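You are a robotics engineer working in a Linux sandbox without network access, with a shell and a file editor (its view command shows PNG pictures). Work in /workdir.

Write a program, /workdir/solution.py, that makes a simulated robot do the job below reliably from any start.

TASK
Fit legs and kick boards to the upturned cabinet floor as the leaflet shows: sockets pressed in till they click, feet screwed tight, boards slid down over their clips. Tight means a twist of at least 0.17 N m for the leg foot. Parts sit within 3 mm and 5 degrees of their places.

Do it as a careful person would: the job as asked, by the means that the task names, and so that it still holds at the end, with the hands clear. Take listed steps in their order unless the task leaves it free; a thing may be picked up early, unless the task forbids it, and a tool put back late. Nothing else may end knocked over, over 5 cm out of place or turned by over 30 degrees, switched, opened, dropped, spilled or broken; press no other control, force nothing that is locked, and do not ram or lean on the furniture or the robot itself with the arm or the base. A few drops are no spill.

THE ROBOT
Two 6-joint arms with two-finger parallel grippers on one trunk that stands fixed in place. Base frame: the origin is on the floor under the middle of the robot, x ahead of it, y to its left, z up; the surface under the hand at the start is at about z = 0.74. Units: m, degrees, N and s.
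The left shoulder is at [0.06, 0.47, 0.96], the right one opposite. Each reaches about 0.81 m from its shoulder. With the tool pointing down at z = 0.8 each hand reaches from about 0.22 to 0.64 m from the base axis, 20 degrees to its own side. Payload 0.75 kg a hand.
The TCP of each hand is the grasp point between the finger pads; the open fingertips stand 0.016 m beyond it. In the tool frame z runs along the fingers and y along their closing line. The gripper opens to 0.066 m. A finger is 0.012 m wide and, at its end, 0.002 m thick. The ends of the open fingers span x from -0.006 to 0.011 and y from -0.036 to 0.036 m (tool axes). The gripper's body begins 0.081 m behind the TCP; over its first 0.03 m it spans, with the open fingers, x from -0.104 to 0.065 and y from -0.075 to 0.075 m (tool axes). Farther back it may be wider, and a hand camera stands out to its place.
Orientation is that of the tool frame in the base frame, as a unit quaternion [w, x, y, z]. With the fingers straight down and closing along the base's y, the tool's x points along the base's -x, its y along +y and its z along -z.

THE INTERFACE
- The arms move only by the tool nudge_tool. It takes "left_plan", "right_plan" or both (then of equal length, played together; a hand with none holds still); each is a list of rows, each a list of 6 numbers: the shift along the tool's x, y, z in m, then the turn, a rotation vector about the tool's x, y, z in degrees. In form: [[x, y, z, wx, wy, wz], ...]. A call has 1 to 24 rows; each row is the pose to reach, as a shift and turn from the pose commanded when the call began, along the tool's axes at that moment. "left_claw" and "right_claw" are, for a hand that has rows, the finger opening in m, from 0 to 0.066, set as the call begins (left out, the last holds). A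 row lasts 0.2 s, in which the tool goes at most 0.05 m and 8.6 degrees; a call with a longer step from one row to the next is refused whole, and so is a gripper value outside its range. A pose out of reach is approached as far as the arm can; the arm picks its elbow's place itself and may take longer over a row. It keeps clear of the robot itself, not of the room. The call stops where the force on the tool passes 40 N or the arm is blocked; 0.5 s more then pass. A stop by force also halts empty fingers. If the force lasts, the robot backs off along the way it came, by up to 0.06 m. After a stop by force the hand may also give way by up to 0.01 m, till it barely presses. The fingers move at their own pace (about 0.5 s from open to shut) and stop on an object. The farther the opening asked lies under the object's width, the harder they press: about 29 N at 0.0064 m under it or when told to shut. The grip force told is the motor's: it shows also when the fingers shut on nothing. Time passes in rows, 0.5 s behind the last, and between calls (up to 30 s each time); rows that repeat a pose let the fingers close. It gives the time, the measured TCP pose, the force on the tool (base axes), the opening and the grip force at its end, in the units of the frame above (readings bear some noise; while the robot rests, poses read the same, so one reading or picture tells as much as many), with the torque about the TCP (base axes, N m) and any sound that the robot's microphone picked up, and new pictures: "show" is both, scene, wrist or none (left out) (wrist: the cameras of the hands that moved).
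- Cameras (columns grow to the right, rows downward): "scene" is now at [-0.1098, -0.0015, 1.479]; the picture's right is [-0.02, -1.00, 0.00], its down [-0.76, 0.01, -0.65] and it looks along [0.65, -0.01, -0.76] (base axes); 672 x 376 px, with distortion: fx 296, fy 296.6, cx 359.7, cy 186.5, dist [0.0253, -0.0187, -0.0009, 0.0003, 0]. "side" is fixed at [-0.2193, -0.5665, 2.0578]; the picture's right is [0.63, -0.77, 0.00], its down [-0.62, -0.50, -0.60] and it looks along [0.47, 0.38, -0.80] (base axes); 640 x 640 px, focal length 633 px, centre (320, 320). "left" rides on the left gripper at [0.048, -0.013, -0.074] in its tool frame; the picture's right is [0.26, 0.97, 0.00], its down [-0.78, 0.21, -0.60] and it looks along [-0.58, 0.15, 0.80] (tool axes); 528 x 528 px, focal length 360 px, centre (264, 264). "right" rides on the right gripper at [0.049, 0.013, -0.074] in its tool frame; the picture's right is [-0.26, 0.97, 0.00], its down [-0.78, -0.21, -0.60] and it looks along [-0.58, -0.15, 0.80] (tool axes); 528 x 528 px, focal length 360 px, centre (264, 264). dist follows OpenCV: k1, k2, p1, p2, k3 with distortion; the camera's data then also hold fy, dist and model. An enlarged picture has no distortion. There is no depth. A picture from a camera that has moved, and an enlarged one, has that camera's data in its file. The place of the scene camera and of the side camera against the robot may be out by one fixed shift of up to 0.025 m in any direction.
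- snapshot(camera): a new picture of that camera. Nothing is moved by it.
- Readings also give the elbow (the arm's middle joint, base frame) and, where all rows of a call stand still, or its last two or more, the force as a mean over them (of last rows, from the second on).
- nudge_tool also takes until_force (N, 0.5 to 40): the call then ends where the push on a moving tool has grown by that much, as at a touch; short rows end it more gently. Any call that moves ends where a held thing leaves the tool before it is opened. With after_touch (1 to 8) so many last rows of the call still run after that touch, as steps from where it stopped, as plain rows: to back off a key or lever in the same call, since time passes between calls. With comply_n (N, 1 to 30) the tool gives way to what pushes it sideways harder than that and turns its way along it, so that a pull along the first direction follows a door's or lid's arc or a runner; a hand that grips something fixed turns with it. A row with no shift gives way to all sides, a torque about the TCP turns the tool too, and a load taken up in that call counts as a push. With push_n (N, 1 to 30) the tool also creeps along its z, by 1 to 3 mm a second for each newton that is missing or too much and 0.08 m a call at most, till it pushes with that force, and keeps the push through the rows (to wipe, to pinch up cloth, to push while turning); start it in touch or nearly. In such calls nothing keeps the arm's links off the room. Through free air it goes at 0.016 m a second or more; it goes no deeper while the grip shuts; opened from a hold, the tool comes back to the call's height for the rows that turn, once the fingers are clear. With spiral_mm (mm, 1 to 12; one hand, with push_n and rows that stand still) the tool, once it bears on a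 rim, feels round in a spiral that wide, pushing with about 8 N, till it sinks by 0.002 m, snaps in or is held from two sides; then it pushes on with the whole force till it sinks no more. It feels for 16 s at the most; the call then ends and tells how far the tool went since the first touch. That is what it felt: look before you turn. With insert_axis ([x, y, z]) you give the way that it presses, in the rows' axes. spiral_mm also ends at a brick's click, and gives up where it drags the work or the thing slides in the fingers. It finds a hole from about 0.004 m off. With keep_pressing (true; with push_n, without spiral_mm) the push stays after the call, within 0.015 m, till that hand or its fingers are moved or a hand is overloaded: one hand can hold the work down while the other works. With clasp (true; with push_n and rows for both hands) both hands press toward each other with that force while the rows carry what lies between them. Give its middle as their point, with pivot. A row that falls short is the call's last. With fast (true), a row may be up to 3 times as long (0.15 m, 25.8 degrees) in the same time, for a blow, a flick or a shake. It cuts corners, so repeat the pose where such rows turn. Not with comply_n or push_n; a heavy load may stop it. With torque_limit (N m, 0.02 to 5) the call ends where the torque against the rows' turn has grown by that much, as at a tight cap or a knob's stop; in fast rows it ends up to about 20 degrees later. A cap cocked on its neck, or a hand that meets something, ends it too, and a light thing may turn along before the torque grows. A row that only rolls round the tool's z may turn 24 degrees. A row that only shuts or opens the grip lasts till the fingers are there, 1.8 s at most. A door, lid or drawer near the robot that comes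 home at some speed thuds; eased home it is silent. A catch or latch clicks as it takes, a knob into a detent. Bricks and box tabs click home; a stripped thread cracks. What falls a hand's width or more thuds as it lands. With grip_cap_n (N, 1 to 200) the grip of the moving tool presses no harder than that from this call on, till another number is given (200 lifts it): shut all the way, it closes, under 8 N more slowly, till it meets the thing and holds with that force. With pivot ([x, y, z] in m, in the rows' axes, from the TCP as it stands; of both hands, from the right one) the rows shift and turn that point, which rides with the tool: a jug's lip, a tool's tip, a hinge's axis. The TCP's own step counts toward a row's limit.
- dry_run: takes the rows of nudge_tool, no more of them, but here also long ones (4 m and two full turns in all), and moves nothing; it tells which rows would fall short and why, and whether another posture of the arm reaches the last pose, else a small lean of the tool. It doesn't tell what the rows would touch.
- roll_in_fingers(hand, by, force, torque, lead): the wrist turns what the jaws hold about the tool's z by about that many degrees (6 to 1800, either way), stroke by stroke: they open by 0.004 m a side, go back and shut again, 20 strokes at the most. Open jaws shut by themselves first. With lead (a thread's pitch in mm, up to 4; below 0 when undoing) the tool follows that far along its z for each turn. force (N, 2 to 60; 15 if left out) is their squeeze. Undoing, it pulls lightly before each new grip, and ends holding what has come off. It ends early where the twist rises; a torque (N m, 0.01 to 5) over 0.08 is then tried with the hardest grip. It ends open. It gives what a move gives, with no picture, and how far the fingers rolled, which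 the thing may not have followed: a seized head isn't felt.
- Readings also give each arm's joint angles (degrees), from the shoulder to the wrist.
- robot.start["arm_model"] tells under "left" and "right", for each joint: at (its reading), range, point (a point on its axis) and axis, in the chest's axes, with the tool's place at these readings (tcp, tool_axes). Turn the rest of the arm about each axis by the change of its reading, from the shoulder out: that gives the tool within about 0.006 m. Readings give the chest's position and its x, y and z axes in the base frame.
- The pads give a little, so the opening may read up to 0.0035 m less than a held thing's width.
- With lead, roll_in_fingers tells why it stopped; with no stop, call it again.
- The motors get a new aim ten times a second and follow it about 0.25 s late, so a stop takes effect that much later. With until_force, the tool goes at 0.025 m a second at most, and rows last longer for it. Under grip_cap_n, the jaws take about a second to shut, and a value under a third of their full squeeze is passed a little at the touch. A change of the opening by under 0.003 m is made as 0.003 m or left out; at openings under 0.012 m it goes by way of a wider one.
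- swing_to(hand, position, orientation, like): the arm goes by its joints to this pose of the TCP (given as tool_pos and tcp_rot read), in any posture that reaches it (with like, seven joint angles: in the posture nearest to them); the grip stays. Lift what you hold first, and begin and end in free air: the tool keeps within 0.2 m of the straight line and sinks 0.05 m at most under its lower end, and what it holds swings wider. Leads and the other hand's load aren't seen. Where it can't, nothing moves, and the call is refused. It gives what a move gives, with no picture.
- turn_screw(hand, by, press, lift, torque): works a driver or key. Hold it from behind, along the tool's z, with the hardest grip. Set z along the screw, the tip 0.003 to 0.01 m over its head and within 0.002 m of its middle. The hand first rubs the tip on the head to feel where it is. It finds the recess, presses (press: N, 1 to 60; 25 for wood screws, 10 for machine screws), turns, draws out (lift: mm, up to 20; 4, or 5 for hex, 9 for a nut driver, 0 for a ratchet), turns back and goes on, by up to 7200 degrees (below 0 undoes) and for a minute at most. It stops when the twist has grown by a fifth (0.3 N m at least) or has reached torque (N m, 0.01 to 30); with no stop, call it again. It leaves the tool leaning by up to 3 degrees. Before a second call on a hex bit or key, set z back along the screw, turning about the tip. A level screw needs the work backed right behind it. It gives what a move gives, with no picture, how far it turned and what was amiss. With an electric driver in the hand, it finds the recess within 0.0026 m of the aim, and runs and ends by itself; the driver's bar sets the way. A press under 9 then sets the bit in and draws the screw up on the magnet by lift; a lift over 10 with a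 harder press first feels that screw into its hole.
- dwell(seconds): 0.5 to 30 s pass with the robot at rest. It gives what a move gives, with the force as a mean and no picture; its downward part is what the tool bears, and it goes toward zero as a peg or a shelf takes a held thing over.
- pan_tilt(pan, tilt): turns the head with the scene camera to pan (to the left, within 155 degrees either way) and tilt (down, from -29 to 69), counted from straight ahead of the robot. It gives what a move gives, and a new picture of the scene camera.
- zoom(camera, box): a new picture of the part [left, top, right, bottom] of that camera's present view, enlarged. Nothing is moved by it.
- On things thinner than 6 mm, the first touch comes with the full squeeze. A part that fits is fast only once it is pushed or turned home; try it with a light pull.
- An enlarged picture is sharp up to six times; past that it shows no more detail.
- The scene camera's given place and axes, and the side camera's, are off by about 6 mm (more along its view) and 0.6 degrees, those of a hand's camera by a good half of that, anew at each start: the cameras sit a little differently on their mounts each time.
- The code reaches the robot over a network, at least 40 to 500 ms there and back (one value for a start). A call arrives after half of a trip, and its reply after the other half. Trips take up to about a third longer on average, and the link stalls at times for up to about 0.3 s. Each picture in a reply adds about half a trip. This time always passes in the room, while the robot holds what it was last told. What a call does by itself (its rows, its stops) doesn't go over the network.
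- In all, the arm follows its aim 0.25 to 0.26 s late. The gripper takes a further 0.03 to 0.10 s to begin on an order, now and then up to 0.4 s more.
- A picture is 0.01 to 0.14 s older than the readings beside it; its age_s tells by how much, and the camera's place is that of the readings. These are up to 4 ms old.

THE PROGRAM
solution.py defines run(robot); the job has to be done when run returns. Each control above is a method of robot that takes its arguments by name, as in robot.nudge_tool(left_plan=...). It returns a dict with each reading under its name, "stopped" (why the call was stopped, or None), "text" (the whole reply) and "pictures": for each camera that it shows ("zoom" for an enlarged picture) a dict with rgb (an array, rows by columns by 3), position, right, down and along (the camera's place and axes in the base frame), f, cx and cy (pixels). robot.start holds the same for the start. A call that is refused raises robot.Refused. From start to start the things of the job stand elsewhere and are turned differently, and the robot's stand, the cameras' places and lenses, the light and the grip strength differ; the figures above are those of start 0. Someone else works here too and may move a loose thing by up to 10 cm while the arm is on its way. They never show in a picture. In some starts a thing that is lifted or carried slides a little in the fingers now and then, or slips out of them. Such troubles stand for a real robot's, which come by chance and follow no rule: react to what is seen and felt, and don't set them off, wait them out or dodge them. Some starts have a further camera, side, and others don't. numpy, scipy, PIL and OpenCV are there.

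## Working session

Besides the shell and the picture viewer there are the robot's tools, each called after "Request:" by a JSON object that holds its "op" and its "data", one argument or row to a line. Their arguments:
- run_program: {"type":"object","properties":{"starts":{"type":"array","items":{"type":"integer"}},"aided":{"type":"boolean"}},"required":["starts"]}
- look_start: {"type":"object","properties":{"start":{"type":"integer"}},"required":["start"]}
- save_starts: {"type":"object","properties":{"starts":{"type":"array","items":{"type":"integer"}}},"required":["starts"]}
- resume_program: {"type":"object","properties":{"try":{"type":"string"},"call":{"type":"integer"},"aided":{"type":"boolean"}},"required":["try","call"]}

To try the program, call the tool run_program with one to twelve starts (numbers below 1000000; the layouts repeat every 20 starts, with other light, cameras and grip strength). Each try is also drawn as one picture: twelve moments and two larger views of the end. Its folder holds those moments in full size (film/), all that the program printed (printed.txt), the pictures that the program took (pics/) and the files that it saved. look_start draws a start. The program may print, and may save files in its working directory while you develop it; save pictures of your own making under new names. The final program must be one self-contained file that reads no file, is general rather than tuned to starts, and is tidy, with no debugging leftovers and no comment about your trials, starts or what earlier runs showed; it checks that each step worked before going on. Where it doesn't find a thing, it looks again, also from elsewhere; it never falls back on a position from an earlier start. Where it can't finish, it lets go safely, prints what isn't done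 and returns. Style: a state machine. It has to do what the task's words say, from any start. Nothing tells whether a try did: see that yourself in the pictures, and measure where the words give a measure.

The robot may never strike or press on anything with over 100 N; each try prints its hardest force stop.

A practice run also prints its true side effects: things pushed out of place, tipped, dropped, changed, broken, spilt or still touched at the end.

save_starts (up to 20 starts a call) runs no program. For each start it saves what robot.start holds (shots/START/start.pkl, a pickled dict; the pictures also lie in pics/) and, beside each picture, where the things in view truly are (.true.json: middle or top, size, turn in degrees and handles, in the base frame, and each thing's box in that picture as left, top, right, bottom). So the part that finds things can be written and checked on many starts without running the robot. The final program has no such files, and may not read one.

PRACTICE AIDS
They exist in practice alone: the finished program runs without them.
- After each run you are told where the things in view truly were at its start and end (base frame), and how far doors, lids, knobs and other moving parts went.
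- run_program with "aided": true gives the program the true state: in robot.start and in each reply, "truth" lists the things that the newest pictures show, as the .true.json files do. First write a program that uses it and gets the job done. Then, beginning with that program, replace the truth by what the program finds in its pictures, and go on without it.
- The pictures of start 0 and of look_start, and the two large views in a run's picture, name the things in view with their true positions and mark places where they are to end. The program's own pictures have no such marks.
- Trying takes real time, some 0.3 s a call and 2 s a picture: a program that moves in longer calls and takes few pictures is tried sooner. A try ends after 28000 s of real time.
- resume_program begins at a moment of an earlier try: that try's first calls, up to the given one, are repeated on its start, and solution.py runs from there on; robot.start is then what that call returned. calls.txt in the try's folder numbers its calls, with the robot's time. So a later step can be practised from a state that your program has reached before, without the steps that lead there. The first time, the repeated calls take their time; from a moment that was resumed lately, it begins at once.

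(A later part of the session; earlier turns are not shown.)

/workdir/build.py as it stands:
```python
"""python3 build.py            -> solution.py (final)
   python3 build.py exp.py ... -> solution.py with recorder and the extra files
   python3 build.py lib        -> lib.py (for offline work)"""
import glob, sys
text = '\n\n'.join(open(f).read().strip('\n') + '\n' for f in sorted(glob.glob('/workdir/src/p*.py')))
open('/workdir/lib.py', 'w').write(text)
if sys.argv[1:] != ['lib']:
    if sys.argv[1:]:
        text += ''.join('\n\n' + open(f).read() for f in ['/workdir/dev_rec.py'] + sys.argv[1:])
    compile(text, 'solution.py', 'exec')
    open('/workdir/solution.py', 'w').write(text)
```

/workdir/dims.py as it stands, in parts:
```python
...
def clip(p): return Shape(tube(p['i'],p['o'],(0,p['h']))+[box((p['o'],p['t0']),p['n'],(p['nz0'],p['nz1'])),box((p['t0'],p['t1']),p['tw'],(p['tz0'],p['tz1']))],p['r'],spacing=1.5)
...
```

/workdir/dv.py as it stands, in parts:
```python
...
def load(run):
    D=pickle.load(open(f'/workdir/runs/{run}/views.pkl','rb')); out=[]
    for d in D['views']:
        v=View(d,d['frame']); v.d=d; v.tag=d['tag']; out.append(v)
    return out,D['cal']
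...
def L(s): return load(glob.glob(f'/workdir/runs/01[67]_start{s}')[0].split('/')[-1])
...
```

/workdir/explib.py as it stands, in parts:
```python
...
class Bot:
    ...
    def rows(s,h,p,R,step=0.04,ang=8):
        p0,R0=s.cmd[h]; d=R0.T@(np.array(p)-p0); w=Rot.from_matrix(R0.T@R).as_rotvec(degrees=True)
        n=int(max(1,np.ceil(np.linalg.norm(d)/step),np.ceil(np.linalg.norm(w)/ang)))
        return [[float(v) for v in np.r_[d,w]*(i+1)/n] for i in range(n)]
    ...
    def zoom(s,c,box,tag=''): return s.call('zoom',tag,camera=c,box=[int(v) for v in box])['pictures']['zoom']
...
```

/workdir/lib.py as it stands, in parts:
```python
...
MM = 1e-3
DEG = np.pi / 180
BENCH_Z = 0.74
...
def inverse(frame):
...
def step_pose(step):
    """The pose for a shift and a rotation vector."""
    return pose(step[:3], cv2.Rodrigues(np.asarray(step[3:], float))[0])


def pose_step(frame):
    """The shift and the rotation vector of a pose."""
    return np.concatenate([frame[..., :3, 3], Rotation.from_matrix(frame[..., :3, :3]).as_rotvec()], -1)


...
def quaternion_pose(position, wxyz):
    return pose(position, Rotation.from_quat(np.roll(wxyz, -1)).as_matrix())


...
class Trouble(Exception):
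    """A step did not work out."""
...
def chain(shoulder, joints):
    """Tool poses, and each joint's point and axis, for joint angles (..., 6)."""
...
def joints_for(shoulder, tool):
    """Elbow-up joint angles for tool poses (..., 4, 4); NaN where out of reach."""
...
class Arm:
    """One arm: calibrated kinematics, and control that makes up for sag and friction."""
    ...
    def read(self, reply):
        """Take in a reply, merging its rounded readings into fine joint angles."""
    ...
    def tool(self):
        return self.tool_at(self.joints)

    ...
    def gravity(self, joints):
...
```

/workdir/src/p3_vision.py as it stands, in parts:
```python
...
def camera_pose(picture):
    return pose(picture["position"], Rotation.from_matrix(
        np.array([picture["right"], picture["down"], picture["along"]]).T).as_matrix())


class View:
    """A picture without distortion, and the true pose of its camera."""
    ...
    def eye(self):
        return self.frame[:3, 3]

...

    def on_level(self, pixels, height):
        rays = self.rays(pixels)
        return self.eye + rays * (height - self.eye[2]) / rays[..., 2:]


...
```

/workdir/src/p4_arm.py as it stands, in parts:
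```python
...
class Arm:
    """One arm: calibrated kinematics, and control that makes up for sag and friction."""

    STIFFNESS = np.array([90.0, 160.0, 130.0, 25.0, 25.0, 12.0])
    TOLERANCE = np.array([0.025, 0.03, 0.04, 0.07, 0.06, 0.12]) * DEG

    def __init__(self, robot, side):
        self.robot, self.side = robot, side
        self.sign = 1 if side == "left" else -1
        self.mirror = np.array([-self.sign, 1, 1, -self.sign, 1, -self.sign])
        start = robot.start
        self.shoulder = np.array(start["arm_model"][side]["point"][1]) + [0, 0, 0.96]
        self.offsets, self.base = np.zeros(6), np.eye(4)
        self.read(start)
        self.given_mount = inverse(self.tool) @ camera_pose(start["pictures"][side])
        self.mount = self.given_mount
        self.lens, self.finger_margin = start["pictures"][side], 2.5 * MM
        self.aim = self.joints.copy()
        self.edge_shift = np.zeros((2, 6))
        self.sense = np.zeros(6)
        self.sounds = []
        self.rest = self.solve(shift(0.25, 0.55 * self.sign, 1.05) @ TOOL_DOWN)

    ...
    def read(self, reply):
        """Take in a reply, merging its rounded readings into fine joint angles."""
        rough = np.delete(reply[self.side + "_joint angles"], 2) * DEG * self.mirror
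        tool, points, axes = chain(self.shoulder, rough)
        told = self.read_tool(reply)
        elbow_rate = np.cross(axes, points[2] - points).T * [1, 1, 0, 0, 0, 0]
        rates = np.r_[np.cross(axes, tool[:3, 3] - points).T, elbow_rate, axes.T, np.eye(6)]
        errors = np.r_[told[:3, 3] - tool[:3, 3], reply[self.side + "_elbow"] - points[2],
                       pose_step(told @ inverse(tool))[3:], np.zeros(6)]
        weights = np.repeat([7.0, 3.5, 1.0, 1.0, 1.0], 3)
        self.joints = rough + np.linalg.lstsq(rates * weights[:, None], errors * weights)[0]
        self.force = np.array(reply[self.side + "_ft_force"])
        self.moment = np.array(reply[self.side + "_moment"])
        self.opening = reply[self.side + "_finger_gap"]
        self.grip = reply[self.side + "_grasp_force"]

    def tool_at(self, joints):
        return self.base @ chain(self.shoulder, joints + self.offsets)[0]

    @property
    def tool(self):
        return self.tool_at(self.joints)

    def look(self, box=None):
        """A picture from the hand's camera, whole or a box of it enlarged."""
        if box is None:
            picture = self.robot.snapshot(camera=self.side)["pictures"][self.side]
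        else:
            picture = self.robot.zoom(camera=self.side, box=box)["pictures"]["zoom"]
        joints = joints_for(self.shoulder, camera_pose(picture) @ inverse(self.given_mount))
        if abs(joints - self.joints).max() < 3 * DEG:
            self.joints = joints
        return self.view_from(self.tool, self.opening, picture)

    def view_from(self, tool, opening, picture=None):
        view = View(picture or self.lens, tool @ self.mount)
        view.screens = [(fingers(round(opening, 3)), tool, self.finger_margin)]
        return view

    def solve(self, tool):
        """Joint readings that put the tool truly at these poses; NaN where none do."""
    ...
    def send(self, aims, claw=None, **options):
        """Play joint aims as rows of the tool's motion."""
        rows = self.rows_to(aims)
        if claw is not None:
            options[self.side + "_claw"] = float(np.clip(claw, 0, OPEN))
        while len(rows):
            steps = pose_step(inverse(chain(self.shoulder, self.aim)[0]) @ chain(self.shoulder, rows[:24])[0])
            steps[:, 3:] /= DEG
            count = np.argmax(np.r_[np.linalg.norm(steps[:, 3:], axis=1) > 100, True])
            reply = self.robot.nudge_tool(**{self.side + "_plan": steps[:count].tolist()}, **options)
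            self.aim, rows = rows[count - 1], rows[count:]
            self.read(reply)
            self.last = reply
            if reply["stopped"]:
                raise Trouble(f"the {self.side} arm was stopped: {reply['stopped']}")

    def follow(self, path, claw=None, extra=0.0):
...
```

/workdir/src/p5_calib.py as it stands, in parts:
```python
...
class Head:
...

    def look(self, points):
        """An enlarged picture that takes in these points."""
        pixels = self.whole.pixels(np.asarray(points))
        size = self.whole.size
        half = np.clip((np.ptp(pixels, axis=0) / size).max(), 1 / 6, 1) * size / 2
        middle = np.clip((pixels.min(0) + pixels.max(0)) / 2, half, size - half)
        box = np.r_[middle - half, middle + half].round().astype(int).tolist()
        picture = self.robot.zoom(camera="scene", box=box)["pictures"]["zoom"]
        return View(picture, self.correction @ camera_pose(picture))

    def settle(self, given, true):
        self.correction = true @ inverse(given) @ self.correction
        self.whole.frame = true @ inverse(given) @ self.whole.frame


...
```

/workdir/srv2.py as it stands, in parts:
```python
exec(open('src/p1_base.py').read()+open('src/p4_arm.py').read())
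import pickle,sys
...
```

View /workdir/tmp/det0.jpg

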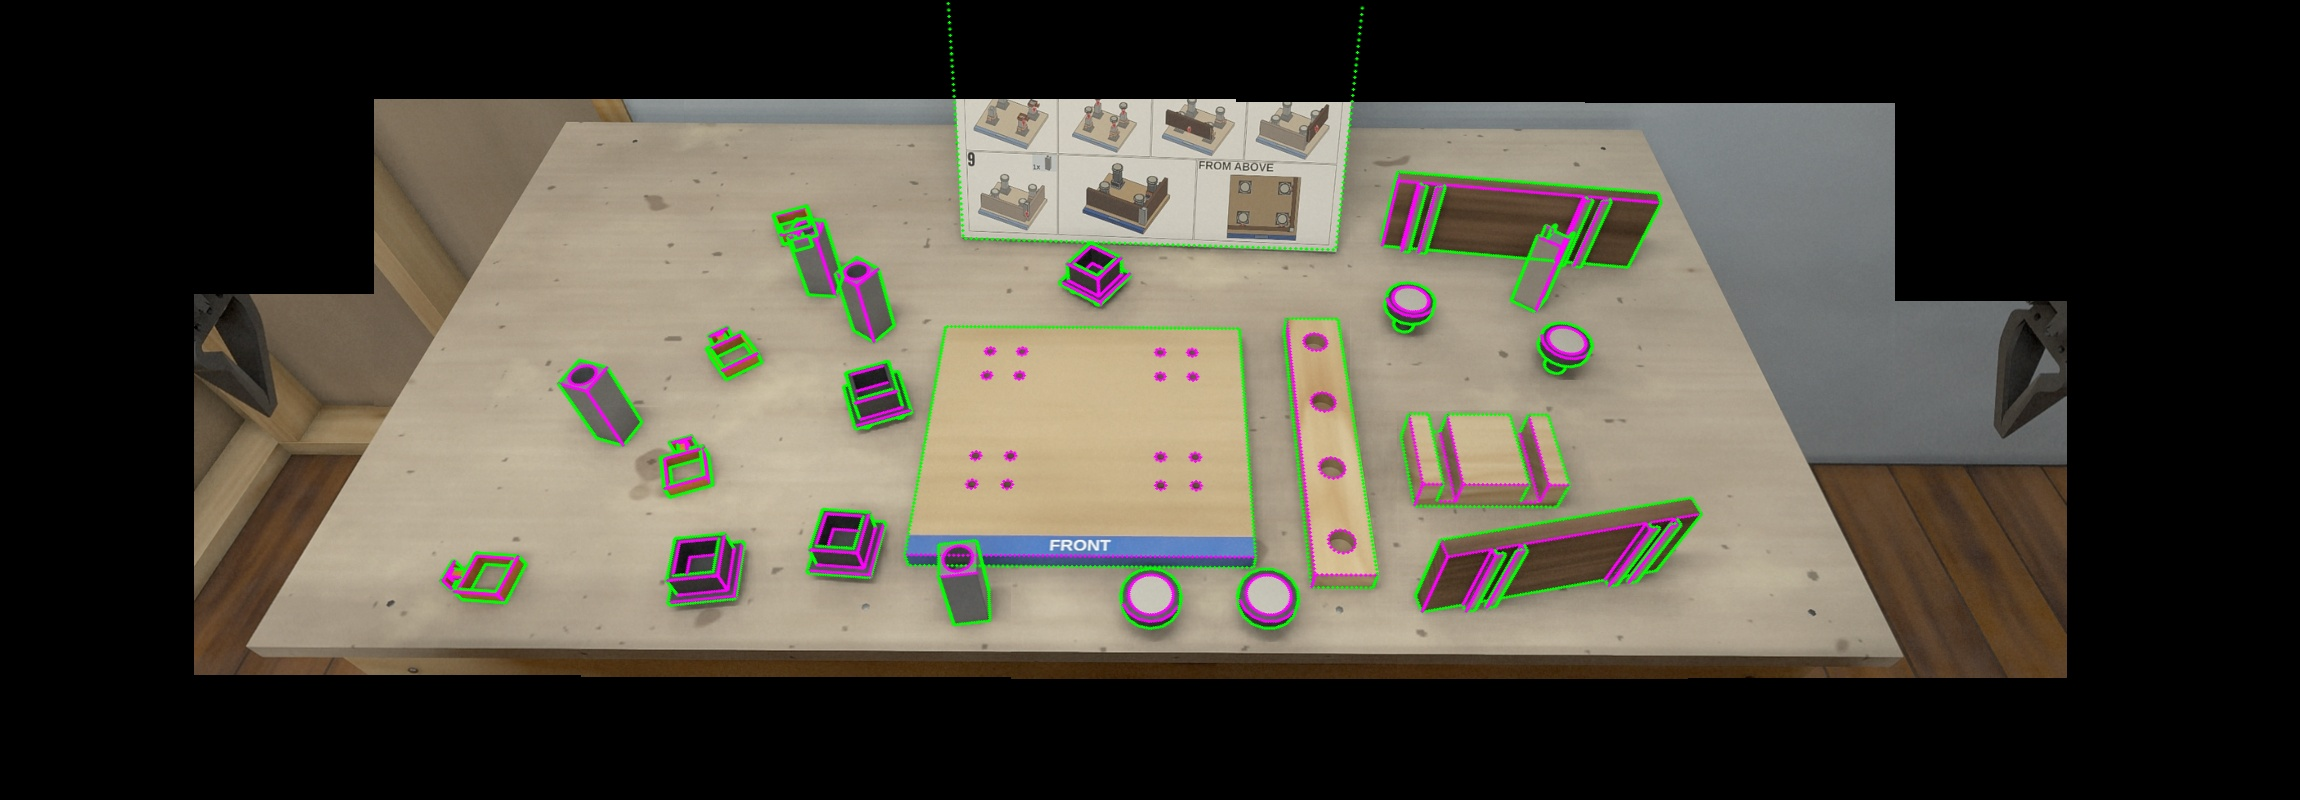

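```bash
cd /workdir && cat runs/014_start0/o.txt; ls runs/014_start0; python3 - <<'E'
import pickle
D=pickle.load(open('runs/014_start0/log.pkl','rb'))
for l in D['log'][-8:]:
    print(l['name'],{k:(v if not isinstance(v,list) else len(v)) for k,v in l['args'].items()}); print(l['reply']['text'][:1500]); print(list(l['reply'].keys()))
E
```

```text
[57] floor [477.37  47.43 758.  ] -0.26018402518967615 misfit 0.15078179700762612 [12, 12] [array([ 1.32, -0.1 ,  0.42, -5.12, -0.41, -2.38]), array([-0.68, -0.09,  0.2 ,  1.6 ,  1.32,  0.71])] [array([ 0.42,  3.35, -2.38, -1.99,  0.13, -0.73]), array([ 1.99,  3.21, -2.33, -1.69,  0.56,  0.15])]
[61] seen [-1.09 -1.99  0.    0.    0.   -0.59] 0.65 0.7
[64] at grasp [-0.35 -0.15 -0.07 -0.07 -0.16 -0.11]
[65] shut 0.04 29.2 [-0.69  0.52 -0.66  0.06 -0.09 -0.53] []
[67] in hand [-0.1   0.61 -1.33  0.15  0.02  0.15] 0.72
[77] TRY 0 0 hover [-2.46 -0.08 14.09 -0.19  0.07 -0.19] 8
[78] in hand [ 0.01  0.02 -0.    0.03 -0.07 -0.  ] 0.75
[79]   down [ 0.63 -1.85 10.11 -0.13 -0.01 -0.16] [-3.   2.9  0.8]
[80]   press 2 [ 1.84 -1.4  10.11 -0.06 -0.13  0.04] [-3.7  1.8  4.5] []
[81]   press 4 [ 1.81 -1.37 10.14  0.1   0.04 -0.02] [-3.3  2.1  8.5] []
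[82]   press 6 [ 1.81 -1.37 10.14  0.1   0.04 -0.02] [-2.8  0.6 14.3] []
[92] TRY 1.5 0 hover [ 0.37  0.59 13.14  0.07  0.16  0.07] 8
[93] in hand [ 0.02  0.01 -0.01  0.01 -0.06  0.03] 0.74
[94]   down [ 1.23  0.14 10.04 -0.   -0.02  0.06] [-2.6  4.1  0.8]
[95]   press 2 [ 1.23 -0.46  8.12  0.19  0.18 -0.02] [-3.5  2.5  3.6] []
[96]   press 4 [ 1.28 -0.45  7.15  0.2   0.19 -0.02] [-1.5  2.1  5. ] []
[97]   press 6 [ 1.11 -0.24  6.2   0.22  0.21 -0.01] [-0.2  0.8  5.2] []
[107] TRY 0 -2 hover [-0.56 -3.85 14.56 -0.28  0.06 -0.39] 8
[108] in hand [ 0.   -0.01  0.   -0.01 -0.01  0.02] 0.74
[109]   down [-1.45 -1.49 10.17  0.34  0.3  -0.13] [-1.8  1.7  1.5]
[110]   press 2 [-1.37 -1.48 10.1   0.34  0.29 -0.13] [-2.4  1.7  6.3] []
[111]   press 4 [-1.31 -1.46 10.18  0.4   0.37 -0.07] [-2.   1.6  8.4] []
[112]   press 6 [-1.37 -1.51 10.15  0.42  0.39 -0.07] [-3.9  2.9 11.8] []
[122] TRY 3 0 hover [ 1.89 -0.33 14.01  0.21  0.09 -0.09] 8
[123] in hand [ 0.01 -0.    0.03 -0.02 -0.03  0.03] 0.74
[124]   down [ 4.64  0.59 11.22 -0.14 -0.04  0.38] [ 0.3 -0.2  1.2]
[125]   press 2 [ 4.45  0.91 10.31 -0.2  -0.02  0.37] [-1.9 -1.7  6.8] []
[126]   press 4 [ 4.28  1.18 10.27 -0.2  -0.03  0.27] [-0.9  0.6  7.7] []
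[127]   press 6 [ 4.39  1.25 10.21 -0.2  -0.1   0.25] [ 0.8 -1.4 15.8] []
[128] in hand [ 0.01  0.01  0.02  0.03 -0.03  0.01] 0.74
[129] spiral [ 2.81  0.01 -0.77 -0.55  0.56 -0.2 ] [-0.2 -0.1  0.9] 165.7 stopped in row 3 (left hand): it sank and bears again, or is held from two sides; the commanded pose is now the measured one ['the left tool went since the first touch: [-0.0009, -0.001, -0.011]', 'heard: snap', 'stopped in row 3 (left hand): it sank and bears again, or is held from two sides; the commanded pose is now the measured one']
[130] in hand [ 0.16 -0.04  0.3  -0.11 -0.63 -0.03] 0.74
[130] [ 2.88  0.06 -0.5  -0.68 -0.1  -0.3 ]
[131] open [ 3.09 -0.09 -0.46 -0.66 -0.1  -0.24] [0.5 0.3 0.6] []
calls.txt
film
film.png
log.pkl
o.txt
pics
printed.txt
solution.py
v0061.jpg
v0067.jpg
v0078.jpg
v0093.jpg
v0108.jpg
v0123.jpg
v0128.jpg
v0130.jpg
v0133.jpg
nudge_tool {'left_plan': 3}
time_s: 154.0
left_tool_pos: [0.421, 0.1326, 0.7898]
left_tcp_rot: [0.026, 0.057, 0.998, 0.028]
left_ft_force: [-0.9, 0.6, 7.7]
left_mean force: [0.28, -1.43, 10.34]
left_moment: [-0.02, -0.17, 0.03]
left_finger_gap: 0.04
left_grasp_force: 28.8
left_joint angles: [44.8, 40.5, 0.0, 81.8, -5.1, 57.7, 41.0]
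left_elbow: [0.23, 0.3009, 1.1492]
right_tool_pos: [0.2476, -0.5503, 1.0475]
right_tcp_rot: [-0.002, -0.001, 1.0, -0.001]
right_ft_force: [-0.6, -0.5, 0.0]
right_mean force: [0.67, 0.24, 0.21]
right_moment: [0.01, -0.02, -0.04]
right_finger_gap: 0.0661
right_grasp_force: 0.1
right_joint angles: [-23.0, -29.4, 0.0, 120.0, -0.2, 89.5, -23.1]
right_elbow: [-0.028, -0.4331, 1.251]
left joints allow a turn about the tool's z of: [210.0, -130.0]
chest position: [-0.0002, 0.0, 0.9601]
chest axes: [[1.0, 0.0, 0.0001], [0.0, 1.0, 0.0001], [-0.0001, -0.0001, 1.0]]
head pan, tilt: [0.0, 52.0]
['stopped', 'text', 'time_s', 'left_tool_pos', 'left_tcp_rot', 'left_ft_force', 'left_mean force', 'left_moment', 'left_finger_gap', 'left_grasp_force', 'left_joint angles', 'left_elbow', 'right_tool_pos', 'right_tcp_rot', 'right_ft_force', 'right_mean force', 'right_moment', 'right_finger_gap', 'right_grasp_force', 'right_joint angles', 'right_elbow', "left joints allow a turn about the tool's z of", 'chest position', 'chest axes', 'head pan, tilt', 'truth', 'pictures']
nudge_tool {'left_plan': 3}
time_s: 155.2
left_tool_pos: [0.4211, 0.1326, 0.7898]
left_tcp_rot: [0.026, 0.057, 0.998, 0.028]
left_ft_force: [0.8, -1.4, 15.8]
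left_mean force: [0.85, -1.61, 15.12]
left_moment: [0.34, 0.36, 0.11]
left_finger_gap: 0.04
left_grasp_force: 29.1
left_joint angles: [44.8, 40.5, 0.0, 81.9, -5.2, 57.6, 41.0]
left_elbow: [0.23, 0.3009, 1.1492]
right_tool_pos: [0.2476, -0.5503, 1.0475]
right_tcp_rot: [-0.002, -0.001, 1.0, -0.001]
right_ft_force: [0.3, 0.4, 0.2]
right_mean force: [0.27, -0.09, 0.32]
right_moment: [0.0, 0.0, -0.02]
right_finger_gap: 0.0661
right_grasp_force: 0.0
right_joint angles: [-23.0, -29.4, 0.0, 120.0, -0.2, 89.5, -23.1]
right_elbow: [-0.028, -0.4331, 1.251]
left joints allow a turn about the tool's z of: [210.0, -130.0]
chest position: [-0.0003, 0.0, 0.9601]
chest axes: [[1.0, 0.0, 0.0002], [0.0, 1.0, 0.0001], [-0.0002, -0.0001, 1.0]]
head pan, tilt: [0.0, 52.0]
['stopped', 'text', 'time_s', 'left_tool_pos', 'left_tcp_rot', 'left_ft_force', 'left_mean force', 'left_moment', 'left_finger_gap', 'left_grasp_force', 'left_joint angles', 'left_elbow', 'right_tool_pos', 'right_tcp_rot', 'right_ft_force', 'right_mean force', 'right_moment', 'right_finger_gap', 'right_grasp_force', 'right_joint angles', 'right_elbow', "left joints allow a turn about the tool's z of", 'chest position', 'chest axes', 'head pan, tilt', 'truth', 'pictures']
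zoom {'camera': 'left', 'box': 4}
1.61 times; it has an f, cx and cy of its own
['stopped', 'text', '1.61 times; it has an f, cx and cy of its own', 'truth', 'pictures']
nudge_tool {'left_plan': 3, 'push_n': 20, 'spiral_mm': 4}
time_s: 165.7
left_tool_pos: [0.4197, 0.1316, 0.7786]
left_tcp_rot: [0.02, 0.062, 0.998, 0.025]
left_ft_force: [-0.2, -0.1, 0.9]
left_mean force: [-1.76, 0.47, 10.01]
left_moment: [0.01, -0.15, -0.03]
left_finger_gap: 0.04
left_grasp_force: 28.7
left_joint angles: [44.7, 41.8, 0.0, 81.9, -4.3, 56.6, 40.0]
left_elbow: [0.234, 0.2979, 1.144]
right_tool_pos: [0.2476, -0.5503, 1.0475]
right_tcp_rot: [-0.002, -0.001, 1.0, -0.001]
right_ft_force: [0.5, -0.3, -0.6]
right_mean force: [0.23, -0.01, 0.05]
right_moment: [0.0, -0.04, 0.01]
right_finger_gap: 0.0661
right_grasp_force: 0.0
right_joint angles: [-23.0, -29.4, 0.0, 120.0, -0.2, 89.5, -23.1]
right_elbow: [-0.028, -0.4331, 1.251]
left joints allow a turn about the tool's z of: [210.0, -130.0]
the left tool went since the first touch: [-0.0009, -0.001, -0.011]
chest position: [-0.0001, 0.0001, 0.9601]
chest axes: [[1.0, 0.0, 0.0], [0.0, 1.0, 0.0], [0.0, 0.0, 1.0]]
head pan, tilt: [0.0, 52.0]
heard: snap
stopped in row 3 (left hand): it sank and bears again, or is held from two sides; the commanded pose is now the measured one
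['stopped', 'text', 'time_s', 'left_tool_pos', 'left_tcp_rot', 'left_ft_force', 'left_mean force', 'left_moment', 'left_finger_gap', 'left_grasp_force', 'left_joint angles', 'left_elbow', 'right_tool_pos', 'right_tcp_rot', 'right_ft_force', 'right_mean force', 'right_moment', 'right_finger_gap', 'right_grasp_force', 'right_joint angles', 'right_elbow', "left joints allow a turn about the tool's z of", 'the left tool went since the first touch', 'chest position', 'chest axes', 'head pan, tilt', 'heard', 'stopped in row 3 (left hand)', 'truth', 'pictures']
zoom {'camera': 'left', 'box': 4}
1.61 times; it has an f, cx and cy of its own
['stopped', 'text', '1.61 times; it has an f, cx and cy of its own', 'truth', 'pictures']
nudge_tool {'left_plan': 3, 'left_claw': 0.066}
time_s: 167.2
left_tool_pos: [0.4197, 0.1316, 0.7786]
left_tcp_rot: [0.021, 0.062, 0.998, 0.025]
left_ft_force: [0.5, 0.3, 0.6]
left_mean force: [-0.48, 0.41, -0.13]
left_moment: [-0.05, -0.03, -0.02]
left_finger_gap: 0.0659
left_grasp_force: 0.0
left_joint angles: [44.7, 41.8, 0.0, 81.8, -4.3, 56.6, 40.0]
left_elbow: [0.234, 0.2979, 1.144]
right_tool_pos: [0.2476, -0.5503, 1.0475]
right_tcp_rot: [-0.002, -0.001, 1.0, -0.001]
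right_ft_force: [-0.2, 0.8, 0.8]
right_mean force: [0.38, -0.18, -0.01]
right_moment: [0.02, 0.04, 0.03]
right_finger_gap: 0.0661
right_grasp_force: 0.0
right_joint angles: [-23.0, -29.4, 0.0, 120.0, -0.2, 89.5, -23.1]
right_elbow: [-0.028, -0.4331, 1.251]
left joints allow a turn about the tool's z of: [210.0, -130.0]
chest position: [-0.0001, 0.0001, 0.9601]
chest axes: [[1.0, 0.0, 0.0], [0.0, 1.0, 0.0], [0.0, 0.0, 1.0]]
head pan, tilt: [0.0, 52.0]
['stopped', 'text', 'time_s', 'left_tool_pos', 'left_tcp_rot', 'left_ft_force', 'left_mean force', 'left_moment', 'left_finger_gap', 'left_grasp_force', 'left_joint angles', 'left_elbow', 'right_tool_pos', 'right_tcp_rot', 'right_ft_force', 'right_mean force', 'right_moment', 'right_finger_gap', 'right_grasp_force', 'right_joint angles', 'right_elbow', "left joints allow a turn about the tool's z of", 'chest position', 'chest axes', 'head pan, tilt', 'truth', 'pictures']
swing_to {'hand': 'left', 'position': 3, 'orientation': 4, 'like': 7}
time_s: 168.1
left_tool_pos: [0.4187, 0.133, 0.8321]
left_tcp_rot: [0.017, 0.058, 0.998, 0.03]
left_ft_force: [-0.3, -0.6, -2.4]
left_moment: [-0.01, -0.08, -0.03]
left_finger_gap: 0.0659
left_grasp_force: 0.0
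left_joint angles: [44.7, 36.5, 0.0, 80.1, -4.2, 64.2, 39.9]
left_elbow: [0.2208, 0.311, 1.166]
right_tool_pos: [0.2475, -0.5503, 1.0475]
right_tcp_rot: [-0.002, -0.001, 1.0, -0.001]
right_ft_force: [1.5, 0.4, 0.3]
right_moment: [0.02, 0.06, -0.03]
right_finger_gap: 0.0661
right_grasp_force: 0.1
right_joint angles: [-23.0, -29.4, 0.0, 120.0, -0.2, 89.5, -23.1]
right_elbow: [-0.028, -0.4331, 1.251]
chest position: [-0.0001, 0.0001, 0.9601]
chest axes: [[1.0, 0.0, 0.0], [0.0, 1.0, 0.0], [0.0, 0.0, 1.0]]
head pan, tilt: [0.0, 52.0]
['stopped', 'text', 'time_s', 'left_tool_pos', 'left_tcp_rot', 'left_ft_force', 'left_moment', 'left_finger_gap', 'left_grasp_force', 'left_joint angles', 'left_elbow', 'right_tool_pos', 'right_tcp_rot', 'right_ft_force', 'right_moment', 'right_finger_gap', 'right_grasp_force', 'right_joint angles', 'right_elbow', 'chest position', 'chest axes', 'head pan, tilt', 'truth', 'pictures']
zoom {'camera': 'scene', 'box': 4}
6.01 times; it has an f, cx and cy of its own
['stopped', 'text', '6.01 times; it has an f, cx and cy of its own', 'truth', 'pictures']
```

```bash
cd /workdir && python3 - <<'E'
from lib import *
import pickle
np.set_printoptions(precision=2,suppress=True,linewidth=170)
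# regress joint torque (from the force reading) on aim-q
for run in ('014_start0','015_start0'):
    D=pickle.load(open(f'runs/{run}/log.pkl','rb'))
    class F: start=D['start']
    a=Arm(F,'left'); cmd=a.tool.copy(); X=[];Yt=[];G=[]
    for l in D['log']:
        r=l['reply']; k=l['args']
        if l['name']=='swing_to' and k['hand']=='left': cmd=quaternion_pose(k['position'],k['orientation'])
        elif l['name']=='nudge_tool' and 'left_plan' in k:
            s=np.array(k['left_plan'][-1],float); s[3:]*=DEG; cmd=cmd@step_pose(s)
        else: continue
        if r['stopped']: break
        a.read(r); aim=joints_for(a.shoulder,cmd); tool,p,ax=chain(a.shoulder,a.joints)
        tau=np.cross(ax,tool[:3,3]-p)@a.force+ax@a.moment
        X.append(aim-a.joints); Yt.append(-tau); G.append(a.gravity(a.joints))
    X,Yt,G=map(np.array,(X,Yt,G)); print(run,len(X))
    for j in range(6):
        A=np.c_[Yt[:,j],G[:,j],np.ones(len(X))]; c=np.linalg.lstsq(A,X[:,j]/DEG)[0]; print(j,'deg/Nm, deg/grav, const',c,'K',1/c[0]/DEG,'res',(A@c-X[:,j]/DEG).std().round(2),'tau range',Yt[:,j].min().round(2),Yt[:,j].max().round(2))
E
```

```text
014_start0 79
0 deg/Nm, deg/grav, const [ 0.32  0.   -0.05] K 179.6374613761557 res 0.35 tau range -0.61 1.23
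1 deg/Nm, deg/grav, const [ 0.32 -0.04 -0.84] K 181.7972767384745 res 0.65 tau range -1.55 7.58
2 deg/Nm, deg/grav, const [ 0.31 -0.21  0.37] K 187.39257524740538 res 0.32 tau range -1.66 4.07
3 deg/Nm, deg/grav, const [-0.01 -0.92 -0.03] K -4249.198090882486 res 0.14 tau range -0.19 0.3
4 deg/Nm, deg/grav, const [-0.03 -0.41 -0.12] K -2186.0954145743704 res 0.25 tau range -1.54 1.08
5 deg/Nm, deg/grav, const [ 6.15  2.21 -0.13] K 9.313868826056494 res 0.26 tau range -0.08 0.08
015_start0 120
0 deg/Nm, deg/grav, const [0.2  0.   0.14] K 293.2411318684598 res 0.2 tau range -0.77 0.96
1 deg/Nm, deg/grav, const [ 0.53 -0.16  0.4 ] K 107.11939732481152 res 0.28 tau range -1.16 1.64
2 deg/Nm, deg/grav, const [ 0.27 -0.1   0.13] K 215.76648314780283 res 0.36 tau range -1.53 1.08
3 deg/Nm, deg/grav, const [-0.16 -0.97 -0.04] K -351.41259634620457 res 0.17 tau range -0.31 0.35
4 deg/Nm, deg/grav, const [ 0.07 -0.48 -0.09] K 859.9308122550399 res 0.26 tau range -1.28 0.41
5 deg/Nm, deg/grav, const [ 7.16  1.56 -0.03] K 7.998420022773817 res 0.23 tau range -0.09 0.1
```

```bash
cd /workdir && python3 - <<'E'
from lib import *
import pickle
np.set_printoptions(precision=2,suppress=True,linewidth=170)
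for run in ('014_start0',):
    D=pickle.load(open(f'runs/{run}/log.pkl','rb'))
    class F: start=D['start']
    a=Arm(F,'left'); cmd=a.tool.copy()
    for n,l in enumerate(D['log']):
        r=l['reply']; k=l['args']
        if l['name']=='swing_to' and k['hand']=='left': cmd=quaternion_pose(k['position'],k['orientation'])
        elif l['name']=='nudge_tool' and 'left_plan' in k:
            s=np.array(k['left_plan'][-1],float); s[3:]*=DEG; cmd=cmd@step_pose(s)
        else: continue
        if r['stopped']: break
        a.read(r); aim=joints_for(a.shoulder,cmd); tool,p,ax=chain(a.shoulder,a.joints)
        f=np.array(r.get('left_mean force',a.force)); tau=np.cross(ax,tool[:3,3]-p)@f+ax@a.moment
        if n+1 in(77,79,80,81,82,107,109,110,111,112,124,125,126,127): print(n+1,(aim-a.joints)/DEG,-tau,f,a.moment,(cmd[:3,3]-tool[:3,3])*1e3)
    print(a.gravity(a.joints))
E
```

```text
77 [-0.25 -0.41 -1.14 -0.01  0.27  0.19] [-0.22 -0.65 -1.37 -0.01 -0.73  0.04] [-2.5  2.9 -0.1] [-0.01 -0.04  0.04] [ 3.66 -6.77  8.65]
79 [ 0.4  -0.58 -0.73  0.26 -0.11 -0.4 ] [-0.   -0.29 -1.28  0.04 -0.81 -0.01] [-3.   2.9  0.8] [-0.02 -0.01 -0.01] [ 7.55 -1.68  8.39]
80 [ 0.33 -0.3  -0.37  0.09 -0.14 -0.18] [ 0.41  1.73 -0.12  0.08 -0.71 -0.03] [-3.28  2.05  4.75] [ 0.   -0.04 -0.03] [ 4.73 -0.42  4.3 ]
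81 [ 0.33 -0.1   0.15  0.08 -0.53 -0.25] [ 0.43  3.6   0.79 -0.02 -0.78  0.01] [-3.46  2.05  8.62] [ 0.09 -0.1   0.01] [2.9  1.26 0.24]
82 [ 0.33  0.25  0.37  0.07 -0.54 -0.25] [ 0.28  5.91  2.34 -0.16 -0.63  0.05] [-2.12  1.07 13.07] [ 0.25 -0.02  0.06] [ 1.18  2.94 -3.76]
107 [-0.38 -0.53 -0.88  0.29  0.19 -0.19] [ 0.61 -0.5  -1.13  0.3  -0.6   0.02] [-3.3  1.4  0. ] [-0.06 -0.01  0.02] [ 2.71 -6.29  8.67]
109 [ 0.38 -0.6  -0.34  0.12 -0.21 -0.36] [ 0.07  0.33 -0.5  -0.04 -0.48 -0.06] [-1.8  1.7  1.5] [ 0.01 -0.03 -0.06] [ 5.71 -0.68  6.71]
110 [ 0.37 -0.26 -0.11  0.11 -0.21 -0.36] [ 0.33  2.02  0.07  0.09 -0.66 -0.02] [-3.12  2.13  5.22] [-0.08 -0.04 -0.03] [3.95 0.96 2.76]
111 [ 0.36  0.02  0.25  0.11 -0.39 -0.32] [ 0.33  3.91  1.14  0.05 -0.57  0.02] [-2.94  1.86  8.86] [-0.09 -0.09  0.01] [ 2.13  2.63 -1.31]
112 [ 0.37  0.35  0.51  0.11 -0.44 -0.32] [ 0.28  6.01  2.25 -0.04 -0.42 -0.01] [-2.96  2.16 12.8 ] [-0.25 -0.21 -0.04] [ 0.44  4.39 -5.26]
124 [ 0.33 -0.55 -0.02 -0.04 -0.21  0.28] [-0.08  0.62  0.4  -0.02  0.03  0.05] [ 0.3 -0.2  1.2] [0.04 0.01 0.05] [3.6  0.25 4.86]
125 [ 0.29 -0.22  0.04  0.02 -0.02  0.2 ] [0.32 2.89 1.53 0.   0.09 0.04] [-0.48 -0.52  5.67] [-0.01 -0.11  0.03] [2.09 1.55 1.76]
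126 [0.28 0.19 0.14 0.01 0.05 0.09] [ 0.39  5.45  3.19 -0.08  0.37  0.04] [ 0.28 -1.43 10.34] [-0.02 -0.17  0.03] [ 0.54  2.94 -2.22]
127 [ 0.29  0.56  0.31 -0.05  0.12  0.11] [ 0.18  7.27  3.97 -0.05 -0.15  0.07] [ 0.85 -1.61 15.12] [0.34 0.36 0.11] [-1.29  4.58 -6.15]
[ 0.    8.3   3.21 -0.12  0.1   0.01]
```

```bash
cd /workdir && python3 - <<'E'
import re
p='src/p4_arm.py'; s=open(p).read()
s=s.replace("STIFFNESS = np.array([90.0, 160.0, 130.0, 25.0, 25.0, 12.0])","STIFFNESS = np.array([150.0, 360.0, 185.0, 30.0, 45.0, 9.0])")
s=s.replace('''            self.aim, rows = rows[count - 1], rows[count:]
            self.read(reply)
            self.last = reply
            if reply["stopped"]:
                raise Trouble(f"the {self.side} arm was stopped: {reply['stopped']}")
''','''            self.aim, rows = rows[count - 1], rows[count:]
            self.read(reply)
            if reply["stopped"]:
                self.aim = self.joints
                raise Trouble(f"the {self.side} arm was {reply['stopped']}")
''')
s=s.replace('''        self.grip = reply[self.side + "_grasp_force"]
''','''        self.heard += reply.get("heard", "")
''')
s=s.replace('''        self.offsets, self.base = np.zeros(6), np.eye(4)
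''','''        self.offsets, self.base, self.heard = np.zeros(6), np.eye(4), ""
''').replace("        self.sounds = []\n","")
open(p,'w').write(s)

p='src/p3_vision.py'; s=open(p).read()
s=s.replace('''    def on_level(self, pixels, height):''','''    @property
    def matrix(self):
        """Takes a ray in the base's axes to its pixel."""
        return np.array([[self.focal, 0, self.centre[0]], [0, self.focal, self.centre[1]], [0, 0, 1]]) @ self.frame[:3, :3].T

    def box(self, points, margin):
        """The part of the picture to enlarge so as to take in these points."""
        pixels = np.clip(self.pixels(points), 0, self.size)
        spans = np.ptp(pixels, axis=0) + 2 * margin * self.focal / np.linalg.norm(np.mean(points, 0) - self.eye)
        half = np.clip((spans / self.size).max(), 1 / 6, 1) * self.size / 2
        middle = np.clip((pixels.min(0) + pixels.max(0)) / 2, half, self.size - half)
        return np.r_[middle - half, middle + half].round().astype(int).tolist()

    def on_level(self, pixels, height):''')
open(p,'w').write(s)

p='src/p5_calib.py'; s=open(p).read()
a=s.index('    def look(self, points):'); b=s.index('    def settle(')
s=s[:a]+'''    def look(self, points, margin=0.0):
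        """An enlarged picture that takes in these points."""
        picture = self.robot.zoom(camera="scene", box=self.whole.box(points, margin))["pictures"]["zoom"]
        return View(picture, self.correction @ camera_pose(picture))

    def overview(self, bench, rows, columns):
        """One picture of the bench, put together from enlarged ones."""
        (near, right), (far, left) = bench
        pixels = self.whole.pixels(np.array([[x, y, z] for x in (near, far - 0.06) for y in (right + 0.04, left - 0.04)
                                             for z in (BENCH_Z, BENCH_Z + 0.06)]))
        low, high = np.maximum(pixels.min(0), 0), np.minimum(pixels.max(0), self.whole.size)
        tile = (high - low) / [columns, rows]
        scale = min(1 / ((tile + 4) / self.whole.size).max(), 3.4)
        centre = (self.whole.centre - low) * scale
        whole = View({"rgb": np.zeros((*((high - low) * scale).astype(int)[::-1], 3), np.uint8),
                      "f": self.whole.focal * scale, "cx": centre[0], "cy": centre[1]}, self.whole.frame)
        for column, row in itertools.product(range(columns), range(rows)):
            corners = low + tile * [[column, row], [column + 1, row + 1]] + [[-2], [2]]
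            view = self.look(self.whole.on_level(corners, BENCH_Z))
            cv2.warpPerspective(view.rgb, whole.matrix @ np.linalg.inv(view.matrix), whole.size.tolist(), whole.rgb,
                                cv2.INTER_LINEAR, cv2.BORDER_TRANSPARENT)
        return whole

'''+s[b:]
open(p,'w').write(s)

p='src/p4_arm.py'; s=open(p).read()
a=s.index('    def look(self, box=None):'); b=s.index('        joints = joints_for(self.shoulder, camera_pose(picture)')
s=s[:a]+'''    def look(self, points=None, margin=10 * MM):
        """A picture from the hand's camera, whole or enlarged about these points."""
        if points is None:
            picture = self.robot.snapshot(camera=self.side)["pictures"][self.side]
        else:
            box = self.view_from(self.tool, self.opening).box(points, margin)
            picture = self.robot.zoom(camera=self.side, box=box)["pictures"]["zoom"]
'''+s[b:]
open(p,'w').write(s)
E
python3 build.py lib; python3 - <<'E'
from dv import *
V,c=L(0)
for v in V[:9]: print(v.tag,v.size,v.focal,v.centre,mmdeg if 0 else '', (pose_step(inverse(c['whole'])@v.frame)*[1e3,1e3,1e3,57,57,57]))
import pickle
D=pickle.load(open('runs/014_start0/log.pkl','rb'))
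for l in D['log'][:6]:
    print(l['name'],l['args'] if l['name']!='nudge_tool' else '',{k:{a:(b if a!='rgb' else b.shape) for a,b in p.items()} for k,p in l['reply']['pictures'].items()})
print([l['reply'].get('heard') for l in D['log'] if 'heard' in l['reply']])
E
```

```text
tile [672 378] 991.8 [947.8 134.7]  [ 0.  0.  0. -0. -0. -0.]
tile [672 378] 994.8 [566.4 132.8]  [ 0.    0.    0.   -0.01 -0.   -0.  ]
tile [672 378] 991.9 [138.3 131.4]  [ 0.  0.  0. -0. -0. -0.]
tile [672 378] 1002.2 [-247.3  129.2]  [ 0.  0.  0. -0. -0. -0.]
tile [672 378] 1224.7 [950.4 405.7]  [ 0.  0.  0. -0. -0. -0.]
tile [672 378] 1217.4 [567.3 402.6]  [ 0.  0.  0. -0. -0. -0.]
tile [672 378] 1224.7 [138.9 401.9]  [ 0.  0.  0. -0. -0. -0.]
tile [672 378] 1233.4 [-246.6  403.1]  [ 0.  0.  0. -0. -0. -0.]
leaf [672 378] 1393.8 [430.2 650.8]  [ 0.  0.  0. -0. -0. -0.]
swing_to {'hand': 'left', 'position': [0.2515356414720775, 0.5505202594231666, 1.0538497660387334], 'orientation': [0.007264752346030523, 4.6891273528601635e-07, 0.9999698504502651, 0.0027425469194814933], 'like': [-22.833654177917563, -29.462110794711702, 0.0, 118.92534328527664, 0.03340459956535143, 89.64756044667766, -22.833654177917563]} {}
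swing_to {'hand': 'right', 'position': [0.2515356414720775, -0.5505202594231666, 1.0538497660387334], 'orientation': [0.007264752346030523, -4.6891273528601635e-07, 0.9999698504502651, -0.0027425469194814933], 'like': [-22.833654177917563, -29.462110794711702, 0.0, 118.92534328527664, 0.03340459956535143, 89.64756044667766, -22.833654177917563]} {}
pan_tilt {'pan': 0, 'tilt': 52} {'scene': {'position': array([-0.11, -0.  ,  1.48]), 'right': array([-0., -1.,  0.]), 'down': array([-0.79,  0.  , -0.62]), 'along': array([ 0.62, -0.  , -0.79]), 'f': 296.0, 'cx': 359.7, 'cy': 186.5, 'fy': 296.6, 'dist': array([ 0.03, -0.02, -0.  ,  0.  ,  0.  ]), 'model': 'radial', 'age_s': 0.126, 'rgb': (376, 672, 3)}}
zoom {'camera': 'scene', 'box': [267, 123, 487, 246]} {'zoom': {'position': array([-0.11, -0.  ,  1.48]), 'right': array([-0., -1.,  0.]), 'down': array([-0.79,  0.  , -0.62]), 'along': array([ 0.62, -0.  , -0.79]), 'f': 907.3, 'cx': 283.4, 'cy': 194.8, 'age_s': 0.106, 'rgb': (378, 672, 3)}}
zoom {'camera': 'scene', 'box': [283, 152, 395, 215]} {'zoom': {'position': array([-0.11, -0.  ,  1.48]), 'right': array([-0., -1.,  0.]), 'down': array([-0.79,  0.  , -0.62]), 'along': array([ 0.62, -0.  , -0.79]), 'f': 1777.9, 'cx': 459.7, 'cy': 206.8, 'age_s': 0.102, 'rgb': (378, 672, 3)}}
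nudge_tool  {}
['snap']
```

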